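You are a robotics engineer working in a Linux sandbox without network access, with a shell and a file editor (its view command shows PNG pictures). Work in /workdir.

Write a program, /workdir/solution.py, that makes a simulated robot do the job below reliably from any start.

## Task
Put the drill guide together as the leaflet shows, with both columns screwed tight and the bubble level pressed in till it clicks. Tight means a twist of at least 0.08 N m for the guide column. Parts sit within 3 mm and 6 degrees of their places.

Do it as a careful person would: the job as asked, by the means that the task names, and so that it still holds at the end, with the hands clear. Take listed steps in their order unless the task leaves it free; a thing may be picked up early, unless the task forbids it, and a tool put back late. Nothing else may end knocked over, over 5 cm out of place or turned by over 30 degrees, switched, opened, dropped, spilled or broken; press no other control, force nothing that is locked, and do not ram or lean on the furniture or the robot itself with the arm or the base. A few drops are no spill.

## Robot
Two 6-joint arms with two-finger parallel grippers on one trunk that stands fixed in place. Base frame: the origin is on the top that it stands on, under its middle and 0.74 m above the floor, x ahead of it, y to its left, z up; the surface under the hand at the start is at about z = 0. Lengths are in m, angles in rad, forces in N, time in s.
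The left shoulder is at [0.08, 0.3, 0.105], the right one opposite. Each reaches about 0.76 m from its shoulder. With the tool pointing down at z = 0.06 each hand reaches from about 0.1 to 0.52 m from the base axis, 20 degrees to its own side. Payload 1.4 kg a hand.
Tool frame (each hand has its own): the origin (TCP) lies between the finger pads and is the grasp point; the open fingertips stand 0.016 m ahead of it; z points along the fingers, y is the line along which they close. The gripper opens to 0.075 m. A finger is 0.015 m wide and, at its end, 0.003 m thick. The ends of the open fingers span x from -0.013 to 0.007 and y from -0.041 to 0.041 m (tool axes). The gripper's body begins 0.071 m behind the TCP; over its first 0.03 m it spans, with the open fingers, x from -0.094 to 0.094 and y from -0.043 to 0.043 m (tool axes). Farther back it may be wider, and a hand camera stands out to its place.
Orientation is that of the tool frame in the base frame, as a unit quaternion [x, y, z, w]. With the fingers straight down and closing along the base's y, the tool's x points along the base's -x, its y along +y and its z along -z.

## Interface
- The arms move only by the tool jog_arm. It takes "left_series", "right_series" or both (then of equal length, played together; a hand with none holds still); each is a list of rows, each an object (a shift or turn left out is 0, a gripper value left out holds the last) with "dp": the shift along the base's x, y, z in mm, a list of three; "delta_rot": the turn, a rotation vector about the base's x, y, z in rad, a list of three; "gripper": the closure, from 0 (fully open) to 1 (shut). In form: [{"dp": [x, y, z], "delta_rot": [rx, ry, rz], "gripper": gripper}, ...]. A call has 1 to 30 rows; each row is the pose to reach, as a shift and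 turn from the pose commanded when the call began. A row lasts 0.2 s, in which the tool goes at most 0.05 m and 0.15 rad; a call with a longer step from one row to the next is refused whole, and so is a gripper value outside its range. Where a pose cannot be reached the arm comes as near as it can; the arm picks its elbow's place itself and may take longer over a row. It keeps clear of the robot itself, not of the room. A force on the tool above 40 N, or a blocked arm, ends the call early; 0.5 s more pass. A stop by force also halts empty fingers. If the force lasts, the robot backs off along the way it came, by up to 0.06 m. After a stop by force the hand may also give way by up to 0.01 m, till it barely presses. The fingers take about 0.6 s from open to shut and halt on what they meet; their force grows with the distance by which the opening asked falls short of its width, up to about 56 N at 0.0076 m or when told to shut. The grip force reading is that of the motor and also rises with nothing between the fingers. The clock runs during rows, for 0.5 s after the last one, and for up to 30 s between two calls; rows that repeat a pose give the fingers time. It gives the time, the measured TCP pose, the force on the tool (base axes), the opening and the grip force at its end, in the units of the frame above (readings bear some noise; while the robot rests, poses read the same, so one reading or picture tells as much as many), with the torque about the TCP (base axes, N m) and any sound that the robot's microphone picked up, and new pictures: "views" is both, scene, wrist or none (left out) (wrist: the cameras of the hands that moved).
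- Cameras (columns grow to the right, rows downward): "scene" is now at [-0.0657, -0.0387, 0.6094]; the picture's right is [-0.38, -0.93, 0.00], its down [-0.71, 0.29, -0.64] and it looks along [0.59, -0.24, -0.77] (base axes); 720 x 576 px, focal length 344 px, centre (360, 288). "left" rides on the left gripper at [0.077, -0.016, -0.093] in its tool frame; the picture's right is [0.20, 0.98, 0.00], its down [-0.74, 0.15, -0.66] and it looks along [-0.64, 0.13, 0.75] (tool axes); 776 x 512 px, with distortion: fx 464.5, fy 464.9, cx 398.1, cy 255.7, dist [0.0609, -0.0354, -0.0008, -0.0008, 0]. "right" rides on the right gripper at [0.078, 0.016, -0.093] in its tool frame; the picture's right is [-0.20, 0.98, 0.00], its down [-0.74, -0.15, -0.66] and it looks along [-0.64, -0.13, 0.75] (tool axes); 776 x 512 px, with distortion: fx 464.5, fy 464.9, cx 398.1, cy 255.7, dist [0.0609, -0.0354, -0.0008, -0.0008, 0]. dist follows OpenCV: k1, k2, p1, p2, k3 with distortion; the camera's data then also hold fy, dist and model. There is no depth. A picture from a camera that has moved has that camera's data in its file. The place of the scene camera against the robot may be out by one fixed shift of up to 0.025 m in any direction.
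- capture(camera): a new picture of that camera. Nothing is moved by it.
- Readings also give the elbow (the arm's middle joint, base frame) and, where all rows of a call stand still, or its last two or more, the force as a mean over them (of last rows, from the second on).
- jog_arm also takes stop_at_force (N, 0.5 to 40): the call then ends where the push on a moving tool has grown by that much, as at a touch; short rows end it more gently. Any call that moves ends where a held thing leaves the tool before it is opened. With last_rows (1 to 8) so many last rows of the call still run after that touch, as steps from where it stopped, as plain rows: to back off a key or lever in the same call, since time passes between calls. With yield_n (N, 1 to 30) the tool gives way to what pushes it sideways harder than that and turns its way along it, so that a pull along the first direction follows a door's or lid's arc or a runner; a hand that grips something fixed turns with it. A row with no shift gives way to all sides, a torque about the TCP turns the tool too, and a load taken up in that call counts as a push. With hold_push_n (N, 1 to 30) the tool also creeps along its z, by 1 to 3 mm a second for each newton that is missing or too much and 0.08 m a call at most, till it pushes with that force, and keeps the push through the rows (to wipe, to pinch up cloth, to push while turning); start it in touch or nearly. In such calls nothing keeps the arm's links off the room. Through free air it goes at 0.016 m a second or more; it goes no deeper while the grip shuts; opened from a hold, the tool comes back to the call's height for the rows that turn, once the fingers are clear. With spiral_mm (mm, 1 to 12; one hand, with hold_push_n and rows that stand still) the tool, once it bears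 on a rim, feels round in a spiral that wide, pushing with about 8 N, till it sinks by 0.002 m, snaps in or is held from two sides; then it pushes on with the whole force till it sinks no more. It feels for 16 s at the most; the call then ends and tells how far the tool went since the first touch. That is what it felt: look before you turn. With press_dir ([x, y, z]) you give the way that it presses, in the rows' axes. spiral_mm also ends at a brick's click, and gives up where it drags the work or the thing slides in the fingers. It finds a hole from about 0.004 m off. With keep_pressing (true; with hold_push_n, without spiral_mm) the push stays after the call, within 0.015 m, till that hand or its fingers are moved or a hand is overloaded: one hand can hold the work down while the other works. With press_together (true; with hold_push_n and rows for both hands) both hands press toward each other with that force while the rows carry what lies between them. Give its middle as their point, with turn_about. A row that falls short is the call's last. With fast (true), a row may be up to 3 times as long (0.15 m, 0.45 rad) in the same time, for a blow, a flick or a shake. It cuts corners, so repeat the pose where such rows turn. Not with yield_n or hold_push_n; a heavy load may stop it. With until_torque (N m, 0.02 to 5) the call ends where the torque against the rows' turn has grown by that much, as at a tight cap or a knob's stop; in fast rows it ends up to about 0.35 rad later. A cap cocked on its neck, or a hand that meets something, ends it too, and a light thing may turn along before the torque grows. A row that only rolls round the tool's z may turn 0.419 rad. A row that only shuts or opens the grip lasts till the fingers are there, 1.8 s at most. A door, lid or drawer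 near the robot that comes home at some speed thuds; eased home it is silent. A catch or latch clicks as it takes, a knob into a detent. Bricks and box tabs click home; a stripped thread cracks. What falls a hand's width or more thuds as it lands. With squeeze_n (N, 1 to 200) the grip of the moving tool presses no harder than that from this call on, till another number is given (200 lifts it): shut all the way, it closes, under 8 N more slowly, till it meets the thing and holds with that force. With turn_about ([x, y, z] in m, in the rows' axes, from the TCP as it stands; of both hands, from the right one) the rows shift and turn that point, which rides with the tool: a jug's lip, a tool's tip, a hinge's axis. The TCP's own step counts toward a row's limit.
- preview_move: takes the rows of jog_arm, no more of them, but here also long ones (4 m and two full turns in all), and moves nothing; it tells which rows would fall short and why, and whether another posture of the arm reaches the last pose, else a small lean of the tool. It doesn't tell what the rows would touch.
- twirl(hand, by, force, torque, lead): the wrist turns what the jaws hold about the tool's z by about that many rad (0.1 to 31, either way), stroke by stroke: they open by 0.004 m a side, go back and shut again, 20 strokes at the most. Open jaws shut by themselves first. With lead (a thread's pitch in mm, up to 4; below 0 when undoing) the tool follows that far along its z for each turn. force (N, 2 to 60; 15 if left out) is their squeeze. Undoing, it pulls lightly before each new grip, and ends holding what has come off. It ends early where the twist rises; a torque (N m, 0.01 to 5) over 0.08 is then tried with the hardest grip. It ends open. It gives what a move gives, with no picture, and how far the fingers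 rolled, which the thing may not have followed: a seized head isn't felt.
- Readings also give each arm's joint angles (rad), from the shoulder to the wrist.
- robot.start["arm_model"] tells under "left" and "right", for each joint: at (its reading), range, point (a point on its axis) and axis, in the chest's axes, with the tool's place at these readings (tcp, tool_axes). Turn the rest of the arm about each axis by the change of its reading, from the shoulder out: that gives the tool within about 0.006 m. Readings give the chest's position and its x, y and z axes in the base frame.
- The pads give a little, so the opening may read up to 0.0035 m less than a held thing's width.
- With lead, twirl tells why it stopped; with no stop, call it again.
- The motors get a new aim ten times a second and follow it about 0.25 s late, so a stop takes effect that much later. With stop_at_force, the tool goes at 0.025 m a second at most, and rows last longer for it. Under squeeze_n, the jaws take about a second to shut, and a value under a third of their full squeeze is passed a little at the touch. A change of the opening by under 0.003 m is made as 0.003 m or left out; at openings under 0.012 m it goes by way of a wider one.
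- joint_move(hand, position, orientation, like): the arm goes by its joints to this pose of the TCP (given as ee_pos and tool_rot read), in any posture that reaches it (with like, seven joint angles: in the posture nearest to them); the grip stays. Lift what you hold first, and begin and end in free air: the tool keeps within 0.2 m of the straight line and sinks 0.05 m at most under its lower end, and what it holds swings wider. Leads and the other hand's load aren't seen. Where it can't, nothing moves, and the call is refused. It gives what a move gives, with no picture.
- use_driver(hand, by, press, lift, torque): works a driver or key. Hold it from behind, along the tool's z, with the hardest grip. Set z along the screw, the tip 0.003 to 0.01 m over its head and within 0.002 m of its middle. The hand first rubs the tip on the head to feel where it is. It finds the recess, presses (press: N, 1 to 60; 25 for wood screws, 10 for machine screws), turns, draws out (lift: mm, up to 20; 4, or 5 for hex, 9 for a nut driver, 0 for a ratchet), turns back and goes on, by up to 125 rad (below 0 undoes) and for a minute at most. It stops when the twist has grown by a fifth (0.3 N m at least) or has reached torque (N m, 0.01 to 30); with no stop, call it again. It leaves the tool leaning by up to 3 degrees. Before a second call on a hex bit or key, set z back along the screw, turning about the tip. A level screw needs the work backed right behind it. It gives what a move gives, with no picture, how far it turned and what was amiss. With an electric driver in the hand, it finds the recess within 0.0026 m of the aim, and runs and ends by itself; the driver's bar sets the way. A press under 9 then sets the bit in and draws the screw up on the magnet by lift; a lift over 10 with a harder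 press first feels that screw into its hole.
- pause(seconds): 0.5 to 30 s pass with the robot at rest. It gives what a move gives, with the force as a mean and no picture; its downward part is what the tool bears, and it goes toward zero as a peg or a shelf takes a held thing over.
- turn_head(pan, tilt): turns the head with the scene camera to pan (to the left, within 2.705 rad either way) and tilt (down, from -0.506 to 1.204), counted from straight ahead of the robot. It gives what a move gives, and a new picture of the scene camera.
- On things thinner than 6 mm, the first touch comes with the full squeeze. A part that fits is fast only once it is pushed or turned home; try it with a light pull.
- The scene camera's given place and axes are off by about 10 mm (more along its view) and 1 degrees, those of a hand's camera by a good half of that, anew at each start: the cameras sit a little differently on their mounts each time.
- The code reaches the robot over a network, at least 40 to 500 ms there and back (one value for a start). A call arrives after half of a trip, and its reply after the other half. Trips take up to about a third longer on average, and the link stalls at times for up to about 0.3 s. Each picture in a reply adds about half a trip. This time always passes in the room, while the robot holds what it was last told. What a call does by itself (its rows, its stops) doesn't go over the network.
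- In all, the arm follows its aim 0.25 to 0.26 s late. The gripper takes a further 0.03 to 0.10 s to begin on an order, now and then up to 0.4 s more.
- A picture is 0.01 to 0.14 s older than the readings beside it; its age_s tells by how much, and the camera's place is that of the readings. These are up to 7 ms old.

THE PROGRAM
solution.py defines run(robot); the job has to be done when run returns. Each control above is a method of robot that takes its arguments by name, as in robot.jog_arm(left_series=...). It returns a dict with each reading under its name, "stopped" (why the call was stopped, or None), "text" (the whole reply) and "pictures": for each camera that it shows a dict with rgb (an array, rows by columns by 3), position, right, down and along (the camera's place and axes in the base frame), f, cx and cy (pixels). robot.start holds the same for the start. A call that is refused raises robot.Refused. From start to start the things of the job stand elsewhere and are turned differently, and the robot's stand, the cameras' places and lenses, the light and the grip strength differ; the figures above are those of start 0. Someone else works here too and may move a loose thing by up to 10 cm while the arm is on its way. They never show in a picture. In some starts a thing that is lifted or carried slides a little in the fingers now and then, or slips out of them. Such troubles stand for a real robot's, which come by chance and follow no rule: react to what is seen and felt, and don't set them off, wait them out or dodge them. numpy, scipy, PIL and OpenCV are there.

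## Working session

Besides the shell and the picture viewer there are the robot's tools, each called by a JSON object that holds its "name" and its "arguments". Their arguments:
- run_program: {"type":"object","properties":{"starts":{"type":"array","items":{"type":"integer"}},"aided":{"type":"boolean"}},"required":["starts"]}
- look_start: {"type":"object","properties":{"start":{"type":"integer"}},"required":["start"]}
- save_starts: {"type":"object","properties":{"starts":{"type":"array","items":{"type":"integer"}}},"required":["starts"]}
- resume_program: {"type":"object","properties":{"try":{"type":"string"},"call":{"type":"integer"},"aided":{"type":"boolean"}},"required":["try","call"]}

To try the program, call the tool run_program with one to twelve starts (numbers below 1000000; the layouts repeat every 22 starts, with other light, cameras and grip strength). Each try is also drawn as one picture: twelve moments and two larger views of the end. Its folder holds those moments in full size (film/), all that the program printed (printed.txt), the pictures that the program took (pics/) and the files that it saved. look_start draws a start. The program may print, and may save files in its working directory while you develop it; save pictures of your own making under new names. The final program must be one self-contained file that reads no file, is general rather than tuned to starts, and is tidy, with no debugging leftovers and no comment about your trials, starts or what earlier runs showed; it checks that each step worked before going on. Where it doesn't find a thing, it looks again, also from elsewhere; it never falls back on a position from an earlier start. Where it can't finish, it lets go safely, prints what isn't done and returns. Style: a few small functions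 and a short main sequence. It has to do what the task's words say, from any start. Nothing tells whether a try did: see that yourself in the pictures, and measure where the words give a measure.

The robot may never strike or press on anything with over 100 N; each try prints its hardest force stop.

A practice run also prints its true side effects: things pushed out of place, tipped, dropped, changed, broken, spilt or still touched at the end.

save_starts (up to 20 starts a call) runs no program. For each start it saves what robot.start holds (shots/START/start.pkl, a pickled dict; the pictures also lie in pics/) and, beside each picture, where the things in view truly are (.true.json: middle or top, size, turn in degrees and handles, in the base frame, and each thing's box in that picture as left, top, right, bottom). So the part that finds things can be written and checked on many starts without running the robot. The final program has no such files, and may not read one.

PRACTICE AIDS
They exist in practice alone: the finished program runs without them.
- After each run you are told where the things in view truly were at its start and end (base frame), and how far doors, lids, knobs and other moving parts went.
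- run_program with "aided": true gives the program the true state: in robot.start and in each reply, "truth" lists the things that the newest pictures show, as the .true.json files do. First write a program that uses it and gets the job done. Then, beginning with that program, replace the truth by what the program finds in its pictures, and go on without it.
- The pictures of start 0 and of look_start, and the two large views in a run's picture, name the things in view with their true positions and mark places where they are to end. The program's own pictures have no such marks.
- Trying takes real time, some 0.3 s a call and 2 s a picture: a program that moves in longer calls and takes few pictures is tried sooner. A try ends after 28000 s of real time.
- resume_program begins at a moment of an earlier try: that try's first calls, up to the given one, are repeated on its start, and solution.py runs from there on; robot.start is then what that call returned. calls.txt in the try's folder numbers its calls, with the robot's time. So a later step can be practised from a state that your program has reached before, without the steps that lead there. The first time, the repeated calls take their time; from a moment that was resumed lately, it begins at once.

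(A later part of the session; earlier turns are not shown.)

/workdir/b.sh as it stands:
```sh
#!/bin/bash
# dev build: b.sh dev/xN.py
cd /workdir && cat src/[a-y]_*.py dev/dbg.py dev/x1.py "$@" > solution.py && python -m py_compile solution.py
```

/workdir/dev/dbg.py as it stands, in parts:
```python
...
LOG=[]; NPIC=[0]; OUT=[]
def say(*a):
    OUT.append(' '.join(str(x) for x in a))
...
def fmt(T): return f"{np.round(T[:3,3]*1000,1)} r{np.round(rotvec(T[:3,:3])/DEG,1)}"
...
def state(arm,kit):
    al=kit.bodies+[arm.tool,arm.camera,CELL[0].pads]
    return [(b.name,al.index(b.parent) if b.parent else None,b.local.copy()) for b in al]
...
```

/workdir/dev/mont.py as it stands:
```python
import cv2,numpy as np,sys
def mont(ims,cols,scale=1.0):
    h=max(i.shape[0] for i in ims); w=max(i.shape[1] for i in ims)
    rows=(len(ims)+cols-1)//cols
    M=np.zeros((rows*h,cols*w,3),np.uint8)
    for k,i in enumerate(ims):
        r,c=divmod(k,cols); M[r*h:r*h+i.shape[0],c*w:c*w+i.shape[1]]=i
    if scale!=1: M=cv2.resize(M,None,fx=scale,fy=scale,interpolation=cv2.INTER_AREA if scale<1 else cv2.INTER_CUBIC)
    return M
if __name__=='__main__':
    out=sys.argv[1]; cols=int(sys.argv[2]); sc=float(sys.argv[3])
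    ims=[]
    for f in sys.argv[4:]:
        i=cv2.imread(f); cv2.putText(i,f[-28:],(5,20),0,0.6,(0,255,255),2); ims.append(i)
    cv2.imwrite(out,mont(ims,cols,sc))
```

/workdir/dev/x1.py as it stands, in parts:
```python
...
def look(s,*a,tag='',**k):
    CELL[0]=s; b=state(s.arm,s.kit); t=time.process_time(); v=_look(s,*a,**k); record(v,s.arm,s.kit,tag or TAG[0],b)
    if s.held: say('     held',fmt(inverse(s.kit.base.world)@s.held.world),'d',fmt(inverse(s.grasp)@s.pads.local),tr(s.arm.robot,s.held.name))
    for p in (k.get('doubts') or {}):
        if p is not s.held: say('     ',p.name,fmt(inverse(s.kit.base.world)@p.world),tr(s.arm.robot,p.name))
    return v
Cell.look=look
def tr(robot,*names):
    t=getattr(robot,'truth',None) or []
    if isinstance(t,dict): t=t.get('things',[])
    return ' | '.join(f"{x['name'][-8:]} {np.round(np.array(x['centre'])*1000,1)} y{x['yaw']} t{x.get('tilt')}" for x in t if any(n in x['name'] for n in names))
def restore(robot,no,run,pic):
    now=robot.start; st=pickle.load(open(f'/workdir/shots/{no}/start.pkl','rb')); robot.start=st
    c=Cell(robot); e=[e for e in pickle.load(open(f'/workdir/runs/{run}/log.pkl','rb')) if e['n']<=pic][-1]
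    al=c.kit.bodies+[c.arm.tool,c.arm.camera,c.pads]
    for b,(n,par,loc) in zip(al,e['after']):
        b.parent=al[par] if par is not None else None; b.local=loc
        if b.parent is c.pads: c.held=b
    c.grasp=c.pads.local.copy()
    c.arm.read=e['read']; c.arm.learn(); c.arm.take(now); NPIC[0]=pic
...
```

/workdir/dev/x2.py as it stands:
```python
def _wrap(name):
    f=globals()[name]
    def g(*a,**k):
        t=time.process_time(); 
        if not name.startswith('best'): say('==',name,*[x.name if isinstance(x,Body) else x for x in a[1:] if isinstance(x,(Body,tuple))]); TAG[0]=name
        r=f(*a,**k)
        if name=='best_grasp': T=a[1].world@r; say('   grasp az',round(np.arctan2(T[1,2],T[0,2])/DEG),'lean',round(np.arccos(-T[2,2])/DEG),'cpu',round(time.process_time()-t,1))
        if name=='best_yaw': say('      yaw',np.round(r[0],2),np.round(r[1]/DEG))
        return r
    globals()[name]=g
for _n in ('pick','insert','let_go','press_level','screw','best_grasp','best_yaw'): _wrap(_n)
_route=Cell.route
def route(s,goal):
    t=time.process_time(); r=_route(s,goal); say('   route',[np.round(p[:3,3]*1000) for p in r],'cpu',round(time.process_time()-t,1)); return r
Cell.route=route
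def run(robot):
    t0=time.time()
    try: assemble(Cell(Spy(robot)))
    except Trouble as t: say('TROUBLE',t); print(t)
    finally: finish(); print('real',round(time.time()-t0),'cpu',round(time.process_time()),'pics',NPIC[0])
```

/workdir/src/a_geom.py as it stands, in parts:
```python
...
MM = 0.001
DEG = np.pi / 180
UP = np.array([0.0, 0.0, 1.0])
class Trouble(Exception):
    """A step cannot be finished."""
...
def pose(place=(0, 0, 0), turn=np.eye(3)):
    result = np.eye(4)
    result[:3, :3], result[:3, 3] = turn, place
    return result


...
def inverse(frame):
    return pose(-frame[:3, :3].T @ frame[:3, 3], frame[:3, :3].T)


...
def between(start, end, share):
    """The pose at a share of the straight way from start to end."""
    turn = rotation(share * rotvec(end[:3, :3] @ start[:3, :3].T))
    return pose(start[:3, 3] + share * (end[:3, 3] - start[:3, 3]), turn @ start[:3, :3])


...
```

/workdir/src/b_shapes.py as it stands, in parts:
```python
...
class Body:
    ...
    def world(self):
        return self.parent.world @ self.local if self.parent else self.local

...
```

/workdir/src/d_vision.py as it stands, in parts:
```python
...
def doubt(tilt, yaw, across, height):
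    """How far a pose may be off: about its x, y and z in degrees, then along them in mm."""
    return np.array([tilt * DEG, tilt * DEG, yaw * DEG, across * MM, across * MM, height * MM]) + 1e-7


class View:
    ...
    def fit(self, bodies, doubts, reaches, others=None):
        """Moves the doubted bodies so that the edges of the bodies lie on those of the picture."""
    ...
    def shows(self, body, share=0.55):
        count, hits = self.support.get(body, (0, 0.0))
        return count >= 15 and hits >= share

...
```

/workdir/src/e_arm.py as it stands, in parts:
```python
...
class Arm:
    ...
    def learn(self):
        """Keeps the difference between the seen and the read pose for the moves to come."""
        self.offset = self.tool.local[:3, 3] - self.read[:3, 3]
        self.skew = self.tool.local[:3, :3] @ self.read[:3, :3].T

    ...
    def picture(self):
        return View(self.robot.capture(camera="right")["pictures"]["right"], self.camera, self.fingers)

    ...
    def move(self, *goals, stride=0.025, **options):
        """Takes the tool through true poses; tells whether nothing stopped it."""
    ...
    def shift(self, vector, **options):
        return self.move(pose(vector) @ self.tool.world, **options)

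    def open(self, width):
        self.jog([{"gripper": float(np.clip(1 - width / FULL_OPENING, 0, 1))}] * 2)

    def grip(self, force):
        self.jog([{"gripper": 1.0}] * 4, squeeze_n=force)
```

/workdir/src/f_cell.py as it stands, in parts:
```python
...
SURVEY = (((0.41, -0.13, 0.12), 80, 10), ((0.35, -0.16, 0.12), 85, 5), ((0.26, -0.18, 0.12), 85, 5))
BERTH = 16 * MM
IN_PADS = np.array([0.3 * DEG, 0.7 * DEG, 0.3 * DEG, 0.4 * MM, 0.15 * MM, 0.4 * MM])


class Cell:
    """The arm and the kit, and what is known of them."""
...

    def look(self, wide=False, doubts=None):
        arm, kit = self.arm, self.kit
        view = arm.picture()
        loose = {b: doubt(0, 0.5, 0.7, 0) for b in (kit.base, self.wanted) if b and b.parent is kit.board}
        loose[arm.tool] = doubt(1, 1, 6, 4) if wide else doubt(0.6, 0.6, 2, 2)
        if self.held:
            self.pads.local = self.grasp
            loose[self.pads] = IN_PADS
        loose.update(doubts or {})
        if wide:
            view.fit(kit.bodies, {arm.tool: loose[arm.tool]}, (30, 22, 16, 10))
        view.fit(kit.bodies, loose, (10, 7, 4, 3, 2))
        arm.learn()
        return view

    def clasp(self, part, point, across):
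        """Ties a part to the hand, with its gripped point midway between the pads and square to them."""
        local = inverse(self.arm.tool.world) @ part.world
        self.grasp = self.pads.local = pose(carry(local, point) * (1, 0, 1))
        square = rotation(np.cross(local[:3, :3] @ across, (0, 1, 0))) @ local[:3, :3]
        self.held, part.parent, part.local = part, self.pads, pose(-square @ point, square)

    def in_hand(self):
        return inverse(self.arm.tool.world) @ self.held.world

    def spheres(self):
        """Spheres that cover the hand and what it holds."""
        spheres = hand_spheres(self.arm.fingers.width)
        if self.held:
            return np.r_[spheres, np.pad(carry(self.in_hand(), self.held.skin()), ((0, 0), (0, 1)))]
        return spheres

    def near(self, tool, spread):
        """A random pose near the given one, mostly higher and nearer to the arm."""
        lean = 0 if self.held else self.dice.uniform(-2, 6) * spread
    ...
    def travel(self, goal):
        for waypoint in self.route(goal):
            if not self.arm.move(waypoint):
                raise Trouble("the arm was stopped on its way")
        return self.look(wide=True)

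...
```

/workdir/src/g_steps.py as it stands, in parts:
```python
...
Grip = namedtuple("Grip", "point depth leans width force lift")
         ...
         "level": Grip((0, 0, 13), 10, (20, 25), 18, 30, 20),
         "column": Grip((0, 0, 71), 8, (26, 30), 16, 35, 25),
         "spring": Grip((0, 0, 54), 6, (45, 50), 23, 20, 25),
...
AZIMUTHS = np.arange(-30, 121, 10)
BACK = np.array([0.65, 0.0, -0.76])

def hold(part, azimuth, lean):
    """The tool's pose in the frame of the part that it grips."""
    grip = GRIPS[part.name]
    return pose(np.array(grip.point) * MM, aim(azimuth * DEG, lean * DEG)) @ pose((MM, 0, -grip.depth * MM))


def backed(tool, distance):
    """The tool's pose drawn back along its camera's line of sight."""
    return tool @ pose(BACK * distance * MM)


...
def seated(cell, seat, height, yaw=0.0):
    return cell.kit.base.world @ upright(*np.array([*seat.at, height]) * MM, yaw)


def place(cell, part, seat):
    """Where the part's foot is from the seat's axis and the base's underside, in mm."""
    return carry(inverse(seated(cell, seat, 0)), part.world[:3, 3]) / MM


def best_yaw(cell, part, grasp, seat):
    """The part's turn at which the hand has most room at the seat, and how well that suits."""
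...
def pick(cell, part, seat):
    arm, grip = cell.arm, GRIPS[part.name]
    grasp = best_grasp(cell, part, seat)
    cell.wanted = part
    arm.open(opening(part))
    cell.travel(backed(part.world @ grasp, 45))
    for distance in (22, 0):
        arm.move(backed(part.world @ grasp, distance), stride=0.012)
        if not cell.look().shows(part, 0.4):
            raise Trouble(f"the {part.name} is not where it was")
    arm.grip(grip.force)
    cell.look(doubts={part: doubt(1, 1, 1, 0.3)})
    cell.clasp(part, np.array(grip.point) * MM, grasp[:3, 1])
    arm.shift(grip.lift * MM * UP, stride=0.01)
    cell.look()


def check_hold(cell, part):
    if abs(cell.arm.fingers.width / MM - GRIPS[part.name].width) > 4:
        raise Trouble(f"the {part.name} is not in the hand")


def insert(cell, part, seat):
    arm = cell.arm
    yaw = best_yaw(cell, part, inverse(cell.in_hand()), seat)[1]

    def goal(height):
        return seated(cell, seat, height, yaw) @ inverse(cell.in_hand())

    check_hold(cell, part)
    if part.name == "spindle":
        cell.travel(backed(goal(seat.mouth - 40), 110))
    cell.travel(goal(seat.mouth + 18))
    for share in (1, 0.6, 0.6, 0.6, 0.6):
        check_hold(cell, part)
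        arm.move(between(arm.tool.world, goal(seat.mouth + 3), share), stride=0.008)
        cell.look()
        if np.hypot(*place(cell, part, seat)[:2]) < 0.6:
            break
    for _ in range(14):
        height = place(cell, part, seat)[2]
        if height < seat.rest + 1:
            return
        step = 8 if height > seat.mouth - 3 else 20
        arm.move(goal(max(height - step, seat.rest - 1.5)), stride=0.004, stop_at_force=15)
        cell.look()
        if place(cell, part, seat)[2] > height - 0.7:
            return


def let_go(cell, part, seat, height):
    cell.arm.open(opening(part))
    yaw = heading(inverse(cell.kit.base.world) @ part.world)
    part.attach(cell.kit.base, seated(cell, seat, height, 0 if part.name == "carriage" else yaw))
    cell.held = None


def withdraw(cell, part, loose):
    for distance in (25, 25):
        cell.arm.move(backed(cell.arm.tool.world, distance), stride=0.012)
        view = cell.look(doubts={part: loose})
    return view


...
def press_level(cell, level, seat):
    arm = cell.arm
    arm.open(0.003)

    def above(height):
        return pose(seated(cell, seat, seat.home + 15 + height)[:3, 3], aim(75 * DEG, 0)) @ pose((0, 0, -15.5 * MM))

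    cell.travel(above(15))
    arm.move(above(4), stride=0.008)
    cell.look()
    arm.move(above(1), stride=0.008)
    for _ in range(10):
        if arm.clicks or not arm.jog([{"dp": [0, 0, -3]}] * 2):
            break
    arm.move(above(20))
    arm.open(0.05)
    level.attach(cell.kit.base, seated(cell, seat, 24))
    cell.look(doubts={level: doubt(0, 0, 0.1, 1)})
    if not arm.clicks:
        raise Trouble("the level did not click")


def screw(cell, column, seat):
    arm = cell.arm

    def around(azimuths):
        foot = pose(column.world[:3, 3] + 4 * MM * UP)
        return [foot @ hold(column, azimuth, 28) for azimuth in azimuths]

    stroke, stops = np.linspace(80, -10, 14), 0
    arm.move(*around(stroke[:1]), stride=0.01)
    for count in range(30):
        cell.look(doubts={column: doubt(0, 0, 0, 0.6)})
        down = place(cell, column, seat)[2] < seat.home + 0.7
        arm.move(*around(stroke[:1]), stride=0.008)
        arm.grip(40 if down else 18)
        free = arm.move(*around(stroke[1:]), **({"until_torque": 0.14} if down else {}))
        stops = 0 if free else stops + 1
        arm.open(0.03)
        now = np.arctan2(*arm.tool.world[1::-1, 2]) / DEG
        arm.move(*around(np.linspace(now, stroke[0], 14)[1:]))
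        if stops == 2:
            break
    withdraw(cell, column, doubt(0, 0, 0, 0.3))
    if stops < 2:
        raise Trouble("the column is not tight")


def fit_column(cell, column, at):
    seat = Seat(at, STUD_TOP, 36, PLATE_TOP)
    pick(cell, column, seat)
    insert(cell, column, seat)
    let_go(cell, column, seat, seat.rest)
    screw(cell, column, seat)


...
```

```bash
cd /workdir && grep -n "==" runs/017_start1/trace.txt | cut -c1-100; awk '/== pick column/{f=1} f' runs/017_start1/trace.txt | cut -c1-200 | sed -n 1,52p
```

```text
8:== pick bushing Seat(at=(0, 0), mouth=30, rest=15, home=15)
28:== insert bushing Seat(at=(0, 0), mouth=30, rest=15, home=15)
56:== let_go bushing Seat(at=(0, 0), mouth=30, rest=15, home=15)
64:== pick pin Seat(at=(24, 36), mouth=30, rest=16, home=16)
85:== insert pin Seat(at=(24, 36), mouth=30, rest=16, home=16)
111:== let_go pin Seat(at=(24, 36), mouth=30, rest=16, home=16)
119:== pick pin Seat(at=(-24, 36), mouth=30, rest=16, home=16)
140:== insert pin Seat(at=(-24, 36), mouth=30, rest=16, home=16)
157:== let_go pin Seat(at=(-24, 36), mouth=30, rest=16, home=16)
165:== pick level Seat(at=(0, -34), mouth=30, rest=28, home=28)
184:== insert level Seat(at=(0, -34), mouth=30, rest=28, home=28)
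197:== let_go level Seat(at=(0, -34), mouth=30, rest=28, home=28)
205:== press_level level Seat(at=(0, -34), mouth=30, rest=28, home=28)
224:== pick carriage Seat(at=(85, -105), mouth=0, rest=0, home=0)
244:== insert carriage Seat(at=(85, -105), mouth=0, rest=0, home=0)
263:== let_go carriage Seat(at=(85, -105), mouth=0, rest=0, home=0)
271:== pick column Seat(at=(48, 0), mouth=42, rest=36, home=30)
291:== insert column Seat(at=(48, 0), mouth=42, rest=36, home=30)
319:== let_go column Seat(at=(48, 0), mouth=42, rest=36, home=30)
321:== screw column Seat(at=(48, 0), mouth=42, rest=36, home=30)
== pick column Seat(at=(48, 0), mouth=42, rest=36, home=30)
      yaw 0.99 80.0
      yaw 0.99 80.0
  [175] preview_move every row is in reach
   grasp az 70 lean 26 cpu 0.5
  [176] t174 n2 dp[0 0 0] dr[0. 0. 0.] g0.55  -> [ 408.6 -207.4   52. ] F[ 1.6 -0.1 -0.3] M[ 0.01  0.02 -0.02] w33.7 gf0.1
   route [array([ 255., -127.,  157.]), array([ 243., -107.,  108.])] cpu 0.1
  [177] t177 n12 dp[-149.    82.7  106.6] dr[-4.2  4.  72.3]  -> [ 259.2 -125.1  158.4] F[-0.6 -0.9 -1.4] M[-0.03 -0.05 -0.01] w33.7 gf0.1
  [178] t178 n4 dp[-11.3  21.1 -49.3] dr[-2.9  1.5  2.7]  -> [ 246.6 -103.6  109.9] F[ 0.4 -0.8  0.8] M[-0.04  0.02  0.03] w33.7 gf0.0
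  pic71 pick tcp[ 249.3 -103.5  108.2] off[ 2.7  0.1 -1.7] sk[-1.6 -0.1 -1.8] boar45/1.00 base183/0.75 bush68/1.00 pin52/0.94 pin53/0.96 leve15/1.00 colu166/0.93 colu155/0.81 spri82/0.78 spri40/0.85 s
  [180] t180 n3 dp[ 1.2 17.  -9.7] dr[ 0.4  0.5 -0.6]  -> [248.6 -87.1  99.3] F[-0.7 -1.2  0. ] M[-0.02  0.    0.02] w33.7 gf0.2
  pic72 pick tcp[251.9 -87.3  97.3] off[ 3.3 -0.2 -2. ] sk[-1.7 -0.3 -1.9] boar40/1.00 base125/0.81 bush66/0.91 pin52/0.98 pin52/0.98 colu142/0.94 colu120/0.93 spri74/0.73 spri32/0.84
  [182] t182 n3 dp[ 5.9 20.2 -7.6] dr[ 0.5  0.  -0.1]  -> [254.4 -65.7  93. ] F[-0.8 -1.2  0. ] M[ 0.   -0.01  0.02] w33.7 gf0.0
  pic73 pick tcp[258.5 -65.8  91. ] off[ 4.1 -0.1 -2. ] sk[-1.7 -0.3 -1.9] boar31/0.90 base100/0.84 bush21/1.00 pin53/0.98 pin52/0.98 colu141/0.67 colu74/0.97 spri52/0.56 spri11/0.55
  [184] t184 n4 dp[0 0 0] dr[0. 0. 0.] g1.00 squeeze_n=35 -> [254.9 -64.7  93.3] F[ 0.7 -0.8  0.5] M[ 0.04  0.01 -0.04] w15.3 gf31.2
  pic74 pick tcp[258.9 -64.5  90.9] off[ 4.   0.2 -2.4] sk[-1.7 -0.3 -1.9] boar31/0.90 base99/0.83 bush20/1.00 pin53/0.96 pin52/0.98 colu67/0.70 colu71/0.99 spri50/0.62 spri10/0.40
      column [-150.4   35.5   -0. ] r[-0.1 -0.1  0.1] e column [181. -65.  87.] y-2.0 t0 | e column [258. -65.  87.] y-4.0 t2
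  [186] t186 n4 dp[ 0.  0. 25.] dr[0. 0. 0.]  -> [252.7 -68.  113.8] F[ 0.5  1.  -3.3] M[ 0.02 -0.03  0.01] w15.3 gf31.3
  pic75 pick tcp[255.9 -67.6 111.4] off[ 3.2  0.4 -2.4] sk[-1.8 -0.3 -1.8] boar47/0.66 base102/0.87 bush33/0.97 pin53/1.00 pin52/0.98 colu76/0.87 colu84/0.94 spri36/0.67
     held [-154.7   29.5   20.3] r[-2.   1.2  0. ] d [0.3 0.1 0.2] r[-0.2  1.   0.1] e column [181. -65.  87.] y-2.0 t0 | e column [255. -68. 108.] y-4.0 t4
== insert column Seat(at=(48, 0), mouth=42, rest=36, home=30)
      yaw 0.99 7.0
   route [array([ 371., -120.,  161.]), array([ 455., -113.,  151.])] cpu 0.1
  [188] t188 n7 dp[115.5 -52.8  49.4] dr[ 1.  -0.7  3. ]  -> [ 368.7 -122.2  164.5] F[-2.3 -0.5 -3.2] M[-0.03 -0.05 -0.01] w15.3 gf30.9
  [189] t190 n5 dp[ 82.7   8.3 -11. ] dr[ 1.  -0.4  3.8]  -> [ 451.5 -112.3  153. ] F[-4.9 -0.7 -4.6] M[ 0.   -0.02 -0.02] w15.3 gf31.1
  pic76 insert tcp[ 450.2 -115.5  151.5] off[-1.3 -3.2 -1.5] sk[-1.3  0.6 -1.6] boar35/0.69 base31/1.00 pin52/0.92 pin32/1.00 colu76/0.91 stan116/1.00 spin106/0.45
     held [44.8 -1.7 60.4] r[0.4 0.5 6.3] d [0.3 0.1 0.1] r[-0.2  1.   0.1] e column [181. -65.  87.] y-2.0 t0 | e column [ 451. -109.  148.] y3.0 t1
  [191] t192 n3 dp[  2.6   2.1 -15.4] dr[-0.4 -0.5  0.3]  -> [ 453.9 -110.5  137.7] F[ 0.   0.2 -1.1] M[ 0.02  0.03 -0.01] w15.3 gf30.9
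  pic77 insert tcp[ 452.5 -115.4  135.9] off[-1.4 -4.9 -1.8] sk[-1.1  0.4 -2. ] boar24/1.00 base43/0.98 pin52/0.94 pin49/0.96 colu76/0.89 stan116/0.99 spin107/0.44
     held [48.  -1.3 44.8] r[0.4 0.3 6.5] d [0.3 0.1 0.2] r[-0.1  0.9  0.1] e column [181. -65.  87.] y-2.0 t0 | e column [ 454. -109.  132.] y3.0 t2
  [193] t193 n2 dp[-0.1  1.1  0.1] dr[-0.2 -0.2  0.1]  -> [ 453.9 -109.9  138.4] F[-2.2 -0.7 -3. ] M[ 0.02 -0.01  0.01] w15.3 gf31.2
  pic78 insert tcp[ 452.6 -115.6  136.3] off[-1.3 -5.7 -2.1] sk[-1.   0.4 -2.1] boar24/1.00 base43/0.98 pin52/0.94 pin49/0.94 colu76/0.89 stan116/0.98 spin106/0.42
     held [48.3 -1.3 45.2] r[0.5 0.2 6.4] d [0.3 0.1 0.2] r[-0.1  0.9  0.1] e column [181. -65.  87.] y-2.0 t0 | e column [ 454. -109.  133.] y3.0 t1
  [195] t194 n2 dp[-0.3  1.1 -0.1] dr[-0.3 -0.1  0.1]  -> [ 453.4 -108.7  137.3] F[-5.9 -1.1 -5. ] M[ 0.   -0.03  0.  ] w15.3 gf30.5
  pic79 insert tcp[ 451.9 -113.4  135.3] off[-1.5 -4.7 -2. ] sk[-1.1  0.3 -1.9] boar24/1.00 base43/1.00 pin52/0.94 pin50/0.94 colu76/0.92 stan116/0.99 spin107/0.44
     held [48.2  0.6 44.2] r[ 0.1 -0.3  6.8] d [0.3 0.1 0.2] r[-0.1  0.8  0.1] e column [181. -65.  87.] y-2.0 t0 | e column [ 453. -107.  132.] y4.0 t2
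  [197] t195 n2 dp[ 0.2 -0.2  0.5] dr[-0.1  0.2 -0.1]  -> [ 453.6 -108.3  139. ] F[-3.1 -1.2 -3.8] M[ 0.   -0.03  0.04] w15.3 gf31.3
  pic80 insert tcp[ 452.2 -113.2  137. ] off[-1.4 -4.9 -2. ] sk[-1.   0.3 -1.8] boar24/1.00 base39/1.00 pin52/0.94 pin48/0.96 colu76/0.93 stan116/0.99 spin106/0.42
     held [48.4  0.6 45.8] r[ 0.1 -0.2  6.8] d [0.3 0.1 0.2] r[-0.1  0.9  0.1] e column [181. -65.  87.] y-2.0 t0 | e column [ 454. -107.  133.] y4.0 t2
  [199] t197 n2 dp[-0.1 -0.3 -0.5] dr[-0.   0.1 -0.1]  -> [ 454.  -109.2  138.7] F[ 0.  -0.3 -1.6] M[-0.03 -0.01  0.01] w15.3 gf31.0
  pic81 insert tcp[ 452.1 -113.3  136.6] off[-1.9 -4.1 -2.1] sk[-1.1  0.4 -1.7] boar24/1.00 base40/1.00 pin52/0.92 pin49/0.94 colu76/0.92 stan116/1.00 spin106/0.45
     held [48.1  0.6 45.5] r[ 0.1 -0.2  6.8] d [0.3 0.1 0.2] r[-0.1  0.9  0.1] e column [181. -65.  87.] y-2.0 t0 | e column [ 453. -107.  133.] y4.0 t2
  [201] t198 n4 dp[ 0.1 -0.5 -8. ] dr[-0.1  0.2 -0.1] stop_at_force=15 -> [ 453.6 -109.   131.5] F[ 0.5  0.6 -0.3] M[-0.02  0.01  0.  ] w15.3 gf31.6
  pic82 insert tcp[ 452.  -113.2  129.8] off[-1.6 -4.2 -1.7] sk[-1.1  0.3 -1.8] boar24/1.00 base50/0.94 bush11/1.00 pin52/0.94 pin53/0.94 colu76/0.84 stan116/1.00 spin107/0.46
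     held [47.8  0.4 38.6] r[-0.2 -0.   6.9] d [0.4 0.  0.2] r[-0.1  0.9  0.1] e column [181. -65.  87.] y-2.0 t0 | e column [ 453. -107.  126.] y4.0 t2
  [203] t200 n3 dp[ 0.1 -0.6 -4.1] dr[ 0.2  0.  -0.2] stop_at_force=15 -> [ 453.3 -109.2  127.9] F[-6.6 -3.1 -2.1] M[ 0.53 -0.69  0.01] w15.3 gf31.1
  pic83 insert tcp[ 451.9 -114.6  126.4] off[-1.4 -5.4 -1.5] sk[-0.9  0.2 -2.1] boar23/1.00 base57/0.91 bush15/1.00 pin52/0.94 pin53/0.94 colu76/0.83 stan116/0.99 spin107/0.41
     held [47.9 -0.4 35.4] r[ 0.7 -0.5  6. ] d [0.2 0.  0.1] r[ 0.1  0.6 -0. ] e column [181. -65.  87.] y-2.0 t0 | e column [ 454. -108.  123.] y4.0 t1
== let_go column Seat(at=(48, 0), mouth=42, rest=36, home=30)
  [205] t202 n2 dp[0 0 0] dr[0. 0. 0.] g0.55  -> [ 451.9 -109.9  128.6] F[ 2.1 -0.6  2.3] M[ 0.   -0.01  0.02] w34.3 gf0.0
== screw column Seat(at=(48, 0), mouth=42, rest=36, home=30)
  [206] t203 n2 dp[ 1.9 -0.4  2.5] dr[-0.   0.   2.9]  -> [ 456.9 -109.3  130.6] F[-2.5 -0.2 -0.8] M[0.   0.01 0.  ] w34.3 gf0.1
```

```bash
cd /workdir && python dev/mont.py /tmp/m.jpg 2 1.0 runs/017_start1/v074.jpg runs/017_start1/v076.jpg runs/017_start1/v081.jpg runs/017_start1/v083.jpg
```

```text
(no output)
```

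View /tmp/m.jpg

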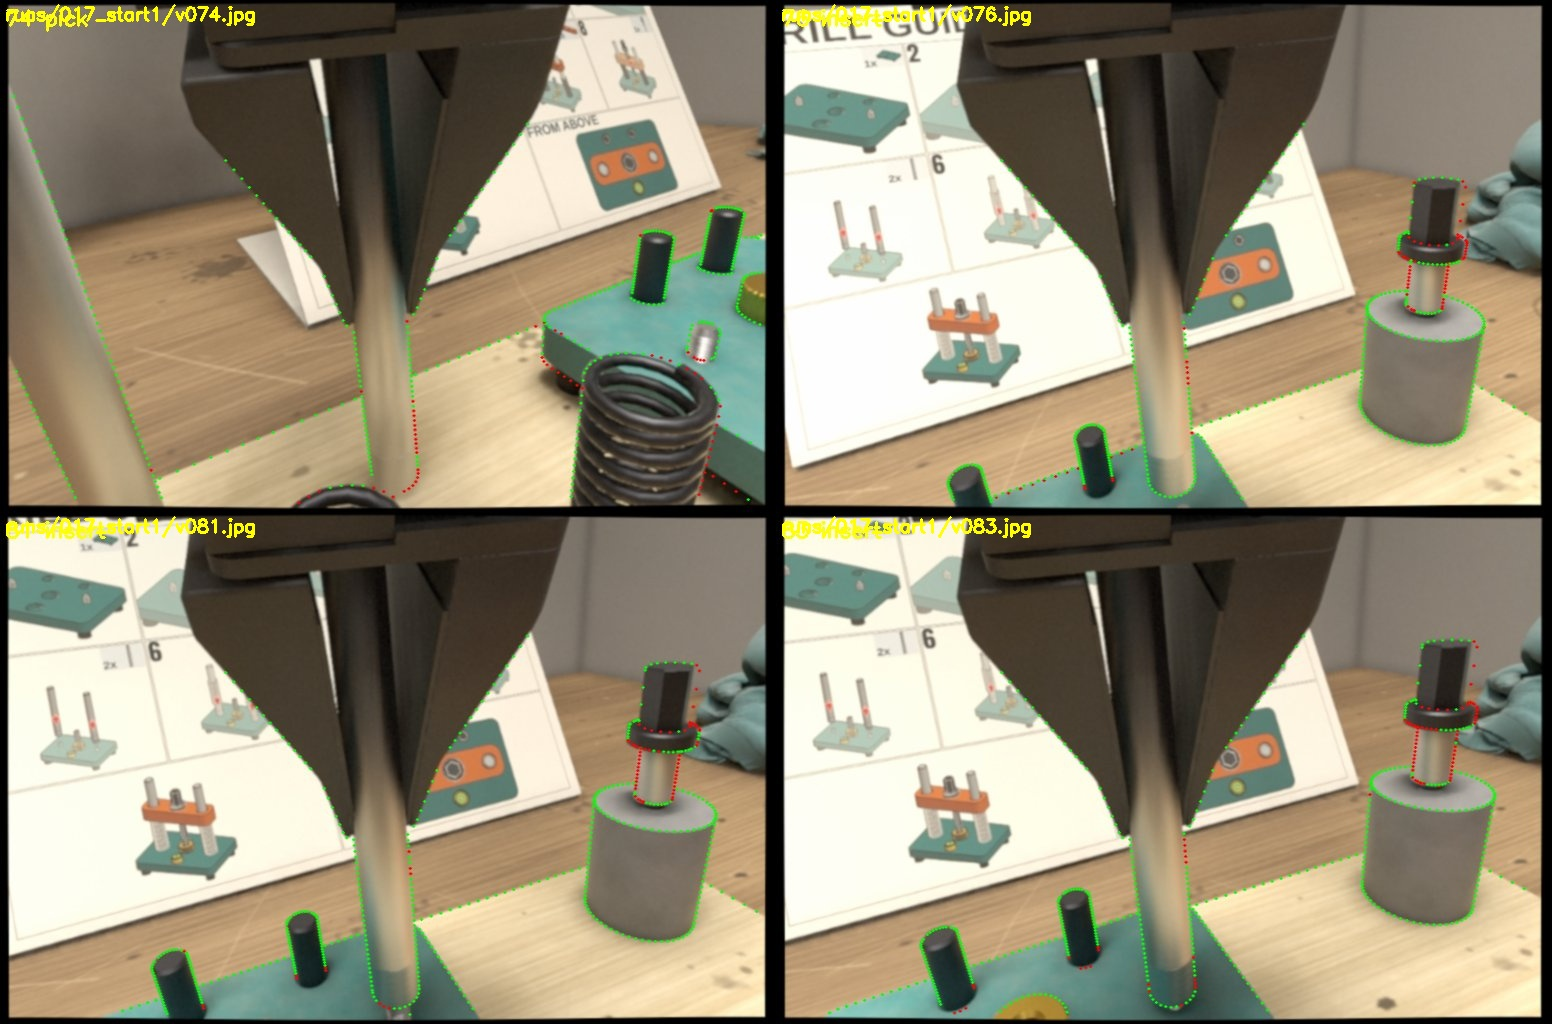

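```bash
cd /workdir && python - <<'E'
s=open('src/f_cell.py').read()
a=s.index('    def look(self'); b=s.index('    def clasp')
s=s[:a]+'''    def look(self, wide=False, doubts=None):
        """Takes a picture and brings the hand, the base, the wanted part and the doubted ones into line with it."""
        arm, kit = self.arm, self.kit
        view = arm.picture()
        movable = [body for body in (kit.base, self.wanted) if body and body.parent is kit.board]
        loose = {body: doubt(0, 0.5, 0.7, 0) for body in movable}
        loose[arm.tool] = doubt(1, 1, 6, 4) if wide else doubt(0.6, 0.6, 2, 2)
        loose.update(doubts or {})
        if wide:
            view.fit(kit.bodies, {arm.tool: loose[arm.tool]}, (30, 22, 16, 10))
        view.fit(kit.bodies, loose, FINE)
        for body in movable:
            if not view.shows(body) and self.refit(view, body, body, doubt(0, 5, 6, 0)):
                view.fit(kit.bodies, loose, FINE)
        arm.learn()
        return view

    def refit(self, view, body, mover, wide):
        """Tries a wider fit of one body and keeps it if the picture bears it out clearly better."""
        local, (count, hits) = mover.local, view.support[body]
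        view.fit([body], {mover: wide}, (24, 16) + FINE, self.kit.bodies)
        better = view.shows(body, max(0.5, hits + 0.12))
        if not better:
            mover.local, view.support[body] = local, (count, hits)
        return better

    def watch(self, view):
        """Finds how the part lies in the fingers now, as it may have turned or slid."""
        self.pads.local = self.grasp
        view.fit([self.held], {self.pads: IN_PADS}, FINE, self.kit.bodies)
        if self.refit(view, self.held, self.pads, 8 * IN_PADS * (0.2, 1, 0.2, 1, 0.2, 1)):
            self.grasp = self.pads.local

'''+s[b:]
s=s.replace("BERTH = 16 * MM\n","BERTH = 16 * MM\nFINE = (10, 7, 4, 3, 2)\n")
open('src/f_cell.py','w').write(s)

s=open('src/g_steps.py').read()
s=s.replace('"column": Grip((0, 0, 71), 8, (26, 30), 16, 35, 25)','"column": Grip((0, 0, 72.5), 15, (22, 26, 30), 16, 35, 25)')
s=s.replace('''    arm.shift(grip.lift * MM * UP, stride=0.01)
    cell.look()
''','''    arm.shift(grip.lift * MM * UP, stride=0.01)
    check_hold(cell, part)
    cell.watch(cell.look())
''')
a=s.index('def insert'); b=s.index('def let_go')
s=s[:a]+'''def centre(cell, part, seat, goal, height):
    """Brings the part's foot over the seat at that height."""
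    for share in (1, 0.7, 0.7, 0.7, 0.7, 0.7):
        cell.arm.move(between(cell.arm.tool.world, goal(height), share), stride=0.008)
        check_hold(cell, part)
        cell.look()
        distance = inverse(goal(place(cell, part, seat)[2]) @ cell.in_hand()) @ part.world
        if np.linalg.norm(distance[:3, 3]) < 0.6 * MM:
            return


def lower(cell, part, seat, goal):
    """Lowers the part till it is down or held up; gives how far the hand trails its command, in mm."""
    height, lag = place(cell, part, seat)[2], 0
    while height > seat.rest + 0.7 and lag < 6:
        step = 8 - lag if height > seat.mouth - 4 else 20
        target = max(height - step, seat.rest - 1.5)
        free = cell.arm.move(goal(target), stride=0.004, stop_at_force=12)
        check_hold(cell, part)
        cell.look()
        height = place(cell, part, seat)[2]
        lag = max(0, lag + height - target) if free else 6
    return lag


def insert(cell, part, seat):
    """Carries the part to its seat and lowers it; where it catches, it is lifted and tried a little to one side."""
    yaw = best_yaw(cell, part, inverse(cell.in_hand()), seat)[1]
    aside = np.zeros(3)

    def goal(height):
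        return pose(aside) @ seated(cell, seat, height, yaw) @ inverse(cell.in_hand())

    if part.name == "spindle":
        cell.travel(backed(goal(seat.mouth - 40), 110))
    cell.watch(cell.travel(goal(seat.mouth + 18)))
    height = seat.mouth
    for ahead, across in NUDGES:
        aside = cell.arm.tool.world[:3, 1] * across * MM + np.cross(cell.arm.tool.world[:3, 1], UP) * ahead * MM
        centre(cell, part, seat, goal, height + 3)
        lag = lower(cell, part, seat, goal)
        height = place(cell, part, seat)[2]
        if height < seat.rest + 2:
            return
        cell.arm.shift((lag + 10) * MM * UP, stride=0.006)
        cell.watch(cell.look())
    raise Trouble(f"the {part.name} does not go into its place")


'''+s[b:]
s=s.replace("BACK = np.array","NUDGES = ((0, 0), (0, 0), (1.3, 0), (-1.3, 0), (0, 1.3), (0, -1.3), (2.5, 0), (-2.5, 0), (1.5, 1.5), (-1.5, -1.5),\n          (1.5, -1.5), (-1.5, 1.5))\nBACK = np.array")
a=s.index('def screw'); b=s.index('def fit_column')
s=s[:a]+'''def stroke(cell, column, force, sweep, **options):
    """Grips the column, turns it clockwise by the sweep and returns open; tells whether the turn was stopped."""
    arm = cell.arm

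    def around(first, last):
        return [pose(column.world[:3, 3]) @ hold(column, azimuth, 28) for azimuth in np.linspace(first, last, 14)]

    now = np.arctan2(*arm.tool.world[1::-1, 2]) / DEG
    arm.move(*around(now, 80)[1 if abs(now - 80) > 15 else -1:])
    cell.look()
    arm.move(around(80, 80)[0], stride=0.008)
    arm.grip(force)
    check_hold(cell, column)
    free = arm.move(*around(80, 80 - sweep)[1:], **options)
    arm.open(0.03)
    return not free


def screw(cell, column, seat):
    """Runs the column down its stud, then tightens it till the twist rises twice running."""
    for _ in range(5):
        left = place(cell, column, seat)[2] - seat.home
        if left < 0.6:
            break
        for _ in range(int(np.clip(left / PITCH * 4, 2, 14))):
            stroke(cell, column, 15, 90)
            column.local = column.local @ pose(-PITCH / 4 * MM * UP * (place(cell, column, seat)[2] > seat.home))
        cell.arm.move(pose(column.world[:3, 3]) @ hold(column, 30, 28))
        cell.arm.move(backed(pose(column.world[:3, 3]) @ hold(column, 70, 28), 30))
        cell.look(doubts={column: doubt(0, 0, 0, 2)})
    stops = 0
    for _ in range(8):
        stops = stops + 1 if stroke(cell, column, 38, 45, until_torque=0.14) else 0
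        if stops == 2:
            break
    withdraw(cell, column, doubt(0, 0, 0, 1))
    if stops < 2 or place(cell, column, seat)[2] > seat.home + 1.2:
        raise Trouble("the column is not tight")


'''+s[b:]
s=s.replace("BACK = np.array","PITCH = 1.5\nBACK = np.array")
s=s.replace("seated(cell, seat, 24))","seated(cell, seat, 24.2))")
open('src/g_steps.py','w').write(s)

s=open('dev/dbg.py').read()
s=s.replace("Cell.look=look\n","""Cell.look=look
_watch=Cell.watch
def watch(s,v):
    g=s.grasp; _watch(s,v); LOG[-1]['after']=state(s.arm,s.kit)
    say('     watch',fmt(inverse(s.kit.base.world)@s.held.world),'d',fmt(inverse(g)@s.pads.local),v.support[s.held][0],round(v.support[s.held][1],2),'SLID' if g is not s.grasp else '')
Cell.watch=watch
_refit=Cell.refit
def refit(s,v,b,m,w):
    l=m.local; h=v.support[b]; r=_refit(s,v,b,m,w)
    if r: say('     REFIT',b.name,fmt(inverse(l)@m.local),np.round(h,2),np.round(v.support[b],2))
    return r
Cell.refit=refit
""")
s=s.replace("""fmt(inverse(s.kit.base.world)@s.held.world),'d',fmt(inverse(s.grasp)@s.pads.local),tr(s.arm.robot,s.held.name))""","""fmt(inverse(s.kit.base.world)@s.held.world),tr(s.arm.robot,s.held.name))""")
s=s.replace("if any(n in x['name'] for n in names))","if any(' '+n in x['name'] for n in names))")
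open('dev/dbg.py','w').write(s)
E
./b.sh dev/x2.py && echo ok
```

```text
ok
```

{"name": "run_program", "arguments": {"starts": [6,7,8,9,10,11], "aided": true}}

```text
start 6: the program ran to its end; ended at 1040 s after 667 calls; force stops 0; side effects: none; picture: runs/019_start6/film.png
truly, at the start (base frame, m): drill guide base middle [0.406, -0.114, 0.033], turned 0.0 degrees; guide bushing middle [0.191, -0.206, 0.026], turned 0.0 degrees; fence pin middle [0.243, -0.206, 0.033], turned 0.0 degrees; fence pin middle [0.289, -0.206, 0.033], turned 0.0 degrees; return spring middle [0.218, -0.142, 0.047], turned 0.0 degrees; return spring middle [0.283, -0.142, 0.047], turned 0.0 degrees; guide carriage middle [0.586, -0.156, 0.024], turned 0.0 degrees; drill spindle middle [0.606, -0.075, 0.079], turned 0.0 degrees; bubble level middle [0.546, -0.212, 0.02], turned 0.0 degrees; guide column middle [0.181, -0.079, 0.087], turned 0.0 degrees; guide column middle [0.256, -0.079, 0.087], turned 0.0 degrees; drill guide parts board middle [0.406, -0.144, 0.013], turned 0.0 degrees; drill guide leaflet middle [0.475, 0.163, 0.133], turned -5.0 degrees; bit stand middle [0.606, -0.076, 0.043], turned 0.0 degrees
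truly, at the end (base frame, m): drill guide base middle [0.405, -0.114, 0.033], turned 0.0 degrees; fence pin middle [0.381, -0.078, 0.049], turned 8.0 degrees; fence pin middle [0.429, -0.078, 0.049], turned 9.0 degrees; return spring middle [0.358, -0.114, 0.077], turned -12.0 degrees; return spring middle [0.453, -0.115, 0.077], turned -11.0 degrees; guide carriage middle [0.406, -0.114, 0.124], turned 0.0 degrees; drill spindle middle [0.406, -0.114, 0.109], turned 14.0 degrees; bubble level middle [0.405, -0.148, 0.044], turned 19.0 degrees; guide column middle [0.357, -0.114, 0.117], turned -1.0 degrees; guide column middle [0.453, -0.114, 0.117], turned -21.0 degrees; drill guide parts board middle [0.406, -0.144, 0.013], turned 0.0 degrees; drill guide leaflet middle [0.475, 0.163, 0.133], turned -5.0 degrees; bit stand middle [0.606, -0.076, 0.043], turned 0.0 degrees
real 1769 cpu 77 pics 220

start 7: the program ran to its end; ended at 843 s after 522 calls; force stops 0; side effects: none; picture: runs/019_start7/film.png
truly, at the start (base frame, m): drill guide base middle [0.406, -0.095, 0.033], turned 2.0 degrees; guide bushing middle [0.194, -0.192, 0.026], turned 2.0 degrees; fence pin middle [0.246, -0.191, 0.033], turned 2.0 degrees; fence pin middle [0.292, -0.19, 0.033], turned 2.0 degrees; return spring middle [0.219, -0.128, 0.047], turned 2.0 degrees; return spring middle [0.284, -0.126, 0.047], turned 2.0 degrees; guide carriage middle [0.587, -0.132, 0.024], turned 2.0 degrees; drill spindle middle [0.605, -0.051, 0.079], turned 2.0 degrees; bubble level middle [0.549, -0.189, 0.02], turned 2.0 degrees; guide column middle [0.181, -0.066, 0.087], turned 2.0 degrees; guide column middle [0.255, -0.064, 0.087], turned 2.0 degrees;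 drill guide leaflet middle [0.446, 0.172, 0.133], turned 6.0 degrees; drill guide parts board middle [0.407, -0.125, 0.013], turned 2.0 degrees; bit stand middle [0.605, -0.051, 0.043], turned 2.0 degrees
truly, at the end (base frame, m): drill guide base middle [0.407, -0.095, 0.033], turned 2.0 degrees; guide bushing middle [0.406, -0.094, 0.041], turned 2.0 degrees; fence pin middle [0.381, -0.059, 0.049], turned 3.0 degrees; fence pin middle [0.429, -0.058, 0.049], turned 3.0 degrees; return spring middle [0.22, -0.205, 0.029], turned 28.0 degrees; return spring middle [0.454, -0.094, 0.077], turned -17.0 degrees; guide carriage middle [0.495, -0.197, 0.024], turned 2.0 degrees; drill spindle middle [0.605, -0.051, 0.079], turned 1.0 degrees; bubble level middle [0.407, -0.129, 0.044], turned 12.0 degrees; guide column middle [0.359, -0.096, 0.117], turned 2.0 degrees; guide column middle [0.455, -0.093, 0.117], turned -27.0 degrees; drill guide leaflet middle [0.446, 0.172, 0.133], turned 6.0 degrees; drill guide parts board middle [0.407, -0.125, 0.013], turned 1.0 degrees; bit stand middle [0.605, -0.051, 0.043], turned 1.0 degrees
the arm was stopped on its way
real 1401 cpu 61 pics 161

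start 8: the program ran to its end; ended at 1227 s after 656 calls; force stops 0; side effects: none; picture: runs/019_start8/film.png
truly, at the start (base frame, m): drill guide base middle [0.404, -0.096, 0.033], turned -4.0 degrees; guide bushing middle [0.183, -0.172, 0.026], turned -4.0 degrees; fence pin middle [0.235, -0.176, 0.033], turned -4.0 degrees; fence pin middle [0.281, -0.179, 0.033], turned -4.0 degrees; return spring middle [0.215, -0.11, 0.047], turned -4.0 degrees; return spring middle [0.28, -0.115, 0.047], turned -4.0 degrees; guide carriage middle [0.581, -0.151, 0.024], turned -4.0 degrees; drill spindle middle [0.607, -0.072, 0.079], turned -4.0 degrees; bubble level middle [0.537, -0.204, 0.02], turned -4.0 degrees; guide column middle [0.183, -0.045, 0.087], turned -4.0 degrees; guide column middle [0.257, -0.05, 0.087], turned -4.0 degrees; drill guide leaflet middle [0.508, 0.154, 0.133], turned 10.0 degrees; drill guide parts board middle [0.402, -0.126, 0.013], turned -4.0 degrees; bit stand middle [0.607, -0.073, 0.043], turned -4.0 degrees
truly, at the end (base frame, m): drill guide base middle [0.405, -0.096, 0.033], turned -4.0 degrees; fence pin middle [0.383, -0.058, 0.049], turned 1.0 degrees; fence pin middle [0.431, -0.062, 0.049], turned 0.0 degrees; return spring middle [0.356, -0.092, 0.077], turned -14.0 degrees; return spring middle [0.452, -0.1, 0.077], turned -10.0 degrees; guide carriage middle [0.405, -0.096, 0.124], turned -4.0 degrees; drill spindle middle [0.405, -0.096, 0.109], turned 20.0 degrees; bubble level middle [0.402, -0.13, 0.044], turned -1.0 degrees; guide column middle [0.357, -0.092, 0.117], turned 2.0 degrees; guide column middle [0.453, -0.1, 0.117], turned -9.0 degrees; drill guide parts board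 middle [0.402, -0.126, 0.013], turned -4.0 degrees; drill guide leaflet middle [0.508, 0.154, 0.133], turned 10.0 degrees; bit stand middle [0.607, -0.073, 0.043], turned -4.0 degrees
real 1921 cpu 79 pics 215

start 9: the program ran to its end; ended at 1045 s after 683 calls; force stops 0; side effects: guide carriage is still touched; picture: runs/019_start9/film.png
truly, at the start (base frame, m): drill guide base middle [0.405, -0.109, 0.033], turned -1.0 degrees; guide bushing middle [0.188, -0.196, 0.026], turned -1.0 degrees; fence pin middle [0.24, -0.197, 0.033], turned -1.0 degrees; fence pin middle [0.286, -0.198, 0.033], turned -1.0 degrees; return spring middle [0.216, -0.133, 0.047], turned -1.0 degrees; return spring middle [0.281, -0.134, 0.047], turned -1.0 degrees; guide carriage middle [0.584, -0.155, 0.024], turned -1.0 degrees; drill spindle middle [0.605, -0.074, 0.079], turned -1.0 degrees; bubble level middle [0.543, -0.21, 0.02], turned -1.0 degrees; guide column middle [0.181, -0.069, 0.087], turned -1.0 degrees; guide column middle [0.256, -0.071, 0.087], turned -1.0 degrees; drill guide leaflet middle [0.491, 0.137, 0.133], turned 4.0 degrees; drill guide parts board middle [0.404, -0.139, 0.013], turned -1.0 degrees; bit stand middle [0.606, -0.075, 0.043], turned -1.0 degrees
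truly, at the end (base frame, m): drill guide base middle [0.405, -0.109, 0.033], turned -1.0 degrees; fence pin middle [0.382, -0.072, 0.049], turned 5.0 degrees; fence pin middle [0.43, -0.073, 0.049], turned 4.0 degrees; return spring middle [0.357, -0.107, 0.077], turned -17.0 degrees; return spring middle [0.452, -0.11, 0.077], turned -13.0 degrees; guide carriage middle [0.405, -0.109, 0.124], turned -1.0 degrees; drill spindle middle [0.406, -0.109, 0.109], turned -64.0 degrees; guide column middle [0.357, -0.108, 0.117], turned -3.0 degrees; guide column middle [0.453, -0.11, 0.117], turned -24.0 degrees; drill guide parts board middle [0.404, -0.139, 0.013], turned -1.0 degrees; drill guide leaflet middle [0.491, 0.137, 0.133], turned 4.0 degrees; bit stand middle [0.605, -0.075, 0.043], turned -1.0 degrees
real 1785 cpu 80 pics 226

start 10: the program ran to its end; ended at 1236 s after 665 calls; force stops 0; side effects: none; picture: runs/019_start10/film.png
truly, at the start (base frame, m): drill guide base middle [0.416, -0.114, 0.033], turned -3.0 degrees; return spring middle [0.292, -0.136, 0.047], turned -3.0 degrees; guide carriage middle [0.594, -0.164, 0.024], turned -3.0 degrees; drill guide parts board middle [0.415, -0.144, 0.013], turned -3.0 degrees; drill guide leaflet middle [0.484, 0.119, 0.133], turned 1.0 degrees; bit stand middle [0.618, -0.085, 0.043], turned -3.0 degrees; pack bottom shell middle [0.466, 0.121, -0.183], turned 0.0 degrees; battery parts board middle [0.466, 0.091, -0.188], turned 0.0 degrees; contact carrier middle [0.631, 0.186, -0.176], turned 0.0 degrees
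truly, at the end (base frame, m): drill guide base middle [0.417, -0.114, 0.033], turned -3.0 degrees; fence pin middle [0.395, -0.076, 0.049], turned 4.0 degrees; fence pin middle [0.442, -0.079, 0.049], turned -5.0 degrees; return spring middle [0.369, -0.111, 0.077], turned -17.0 degrees; return spring middle [0.464, -0.116, 0.077], turned -15.0 degrees; guide carriage middle [0.417, -0.114, 0.124], turned -3.0 degrees; drill spindle middle [0.417, -0.114, 0.109], turned 25.0 degrees; guide column middle [0.369, -0.111, 0.117], turned 5.0 degrees; guide column middle [0.465, -0.116, 0.117], turned -25.0 degrees; drill guide parts board middle [0.415, -0.144, 0.013], turned -3.0 degrees; drill guide leaflet middle [0.484, 0.119, 0.133], turned 1.0 degrees; bit stand middle [0.618, -0.086, 0.043], turned -3.0 degrees; pack bottom shell middle [0.466, 0.121, -0.183], turned 0.0 degrees; battery parts board middle [0.466, 0.091, -0.188], turned 0.0 degrees; contact carrier middle [0.631, 0.186, -0.176], turned 0.0 degrees; circuit board middle [0.631, 0.006, -0.173], turned 0.0 degrees
real 1980 cpu 77 pics 218

start 11: the program ran to its end; ended at 854 s after 506 calls; force stops 0; side effects: none; picture: runs/019_start11/film.png
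truly, at the start (base frame, m): drill guide base middle [0.401, -0.097, 0.033], turned 3.0 degrees; guide bushing middle [0.191, -0.2, 0.026], turned 3.0 degrees; fence pin middle [0.243, -0.197, 0.033], turned 3.0 degrees; fence pin middle [0.289, -0.195, 0.033], turned 3.0 degrees; return spring middle [0.215, -0.135, 0.047], turned 3.0 degrees; return spring middle [0.28, -0.131, 0.047], turned 3.0 degrees; guide carriage middle [0.583, -0.13, 0.024], turned 3.0 degrees; drill spindle middle [0.599, -0.048, 0.079], turned 3.0 degrees; bubble level middle [0.546, -0.188, 0.02], turned 3.0 degrees; guide column middle [0.175, -0.074, 0.087], turned 3.0 degrees; guide column middle [0.25, -0.07, 0.087], turned 3.0 degrees; drill guide leaflet middle [0.417, 0.161, 0.133], turned -5.0 degrees; drill guide parts board middle [0.403, -0.127, 0.013], turned 3.0 degrees; bit stand middle [0.599, -0.049, 0.043], turned 3.0 degrees
truly, at the end (base frame, m): drill guide base middle [0.401, -0.097, 0.033], turned 3.0 degrees; guide bushing middle [0.401, -0.097, 0.041], turned -8.0 degrees; fence pin middle [0.376, -0.063, 0.049], turned 7.0 degrees; fence pin middle [0.423, -0.06, 0.049], turned 5.0 degrees; return spring middle [0.215, -0.135, 0.047], turned 3.0 degrees; return spring middle [0.301, -0.133, 0.047], turned -9.0 degrees; guide carriage middle [0.491, -0.197, 0.024], turned 3.0 degrees; drill spindle middle [0.599, -0.048, 0.079], turned 3.0 degrees; bubble level middle [0.403, -0.131, 0.044], turned 16.0 degrees; guide column middle [0.354, -0.1, 0.117], turned 5.0 degrees; guide column middle [0.449, -0.095, 0.117], turned -22.0 degrees; drill guide parts board middle [0.403, -0.127, 0.013], turned 3.0 degrees; drill guide leaflet middle [0.417, 0.161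, 0.133], turned -5.0 degrees; bit stand middle [0.599, -0.049, 0.043], turned 3.0 degrees
the arm was stopped on its way
real 1406 cpu 57 pics 155
```

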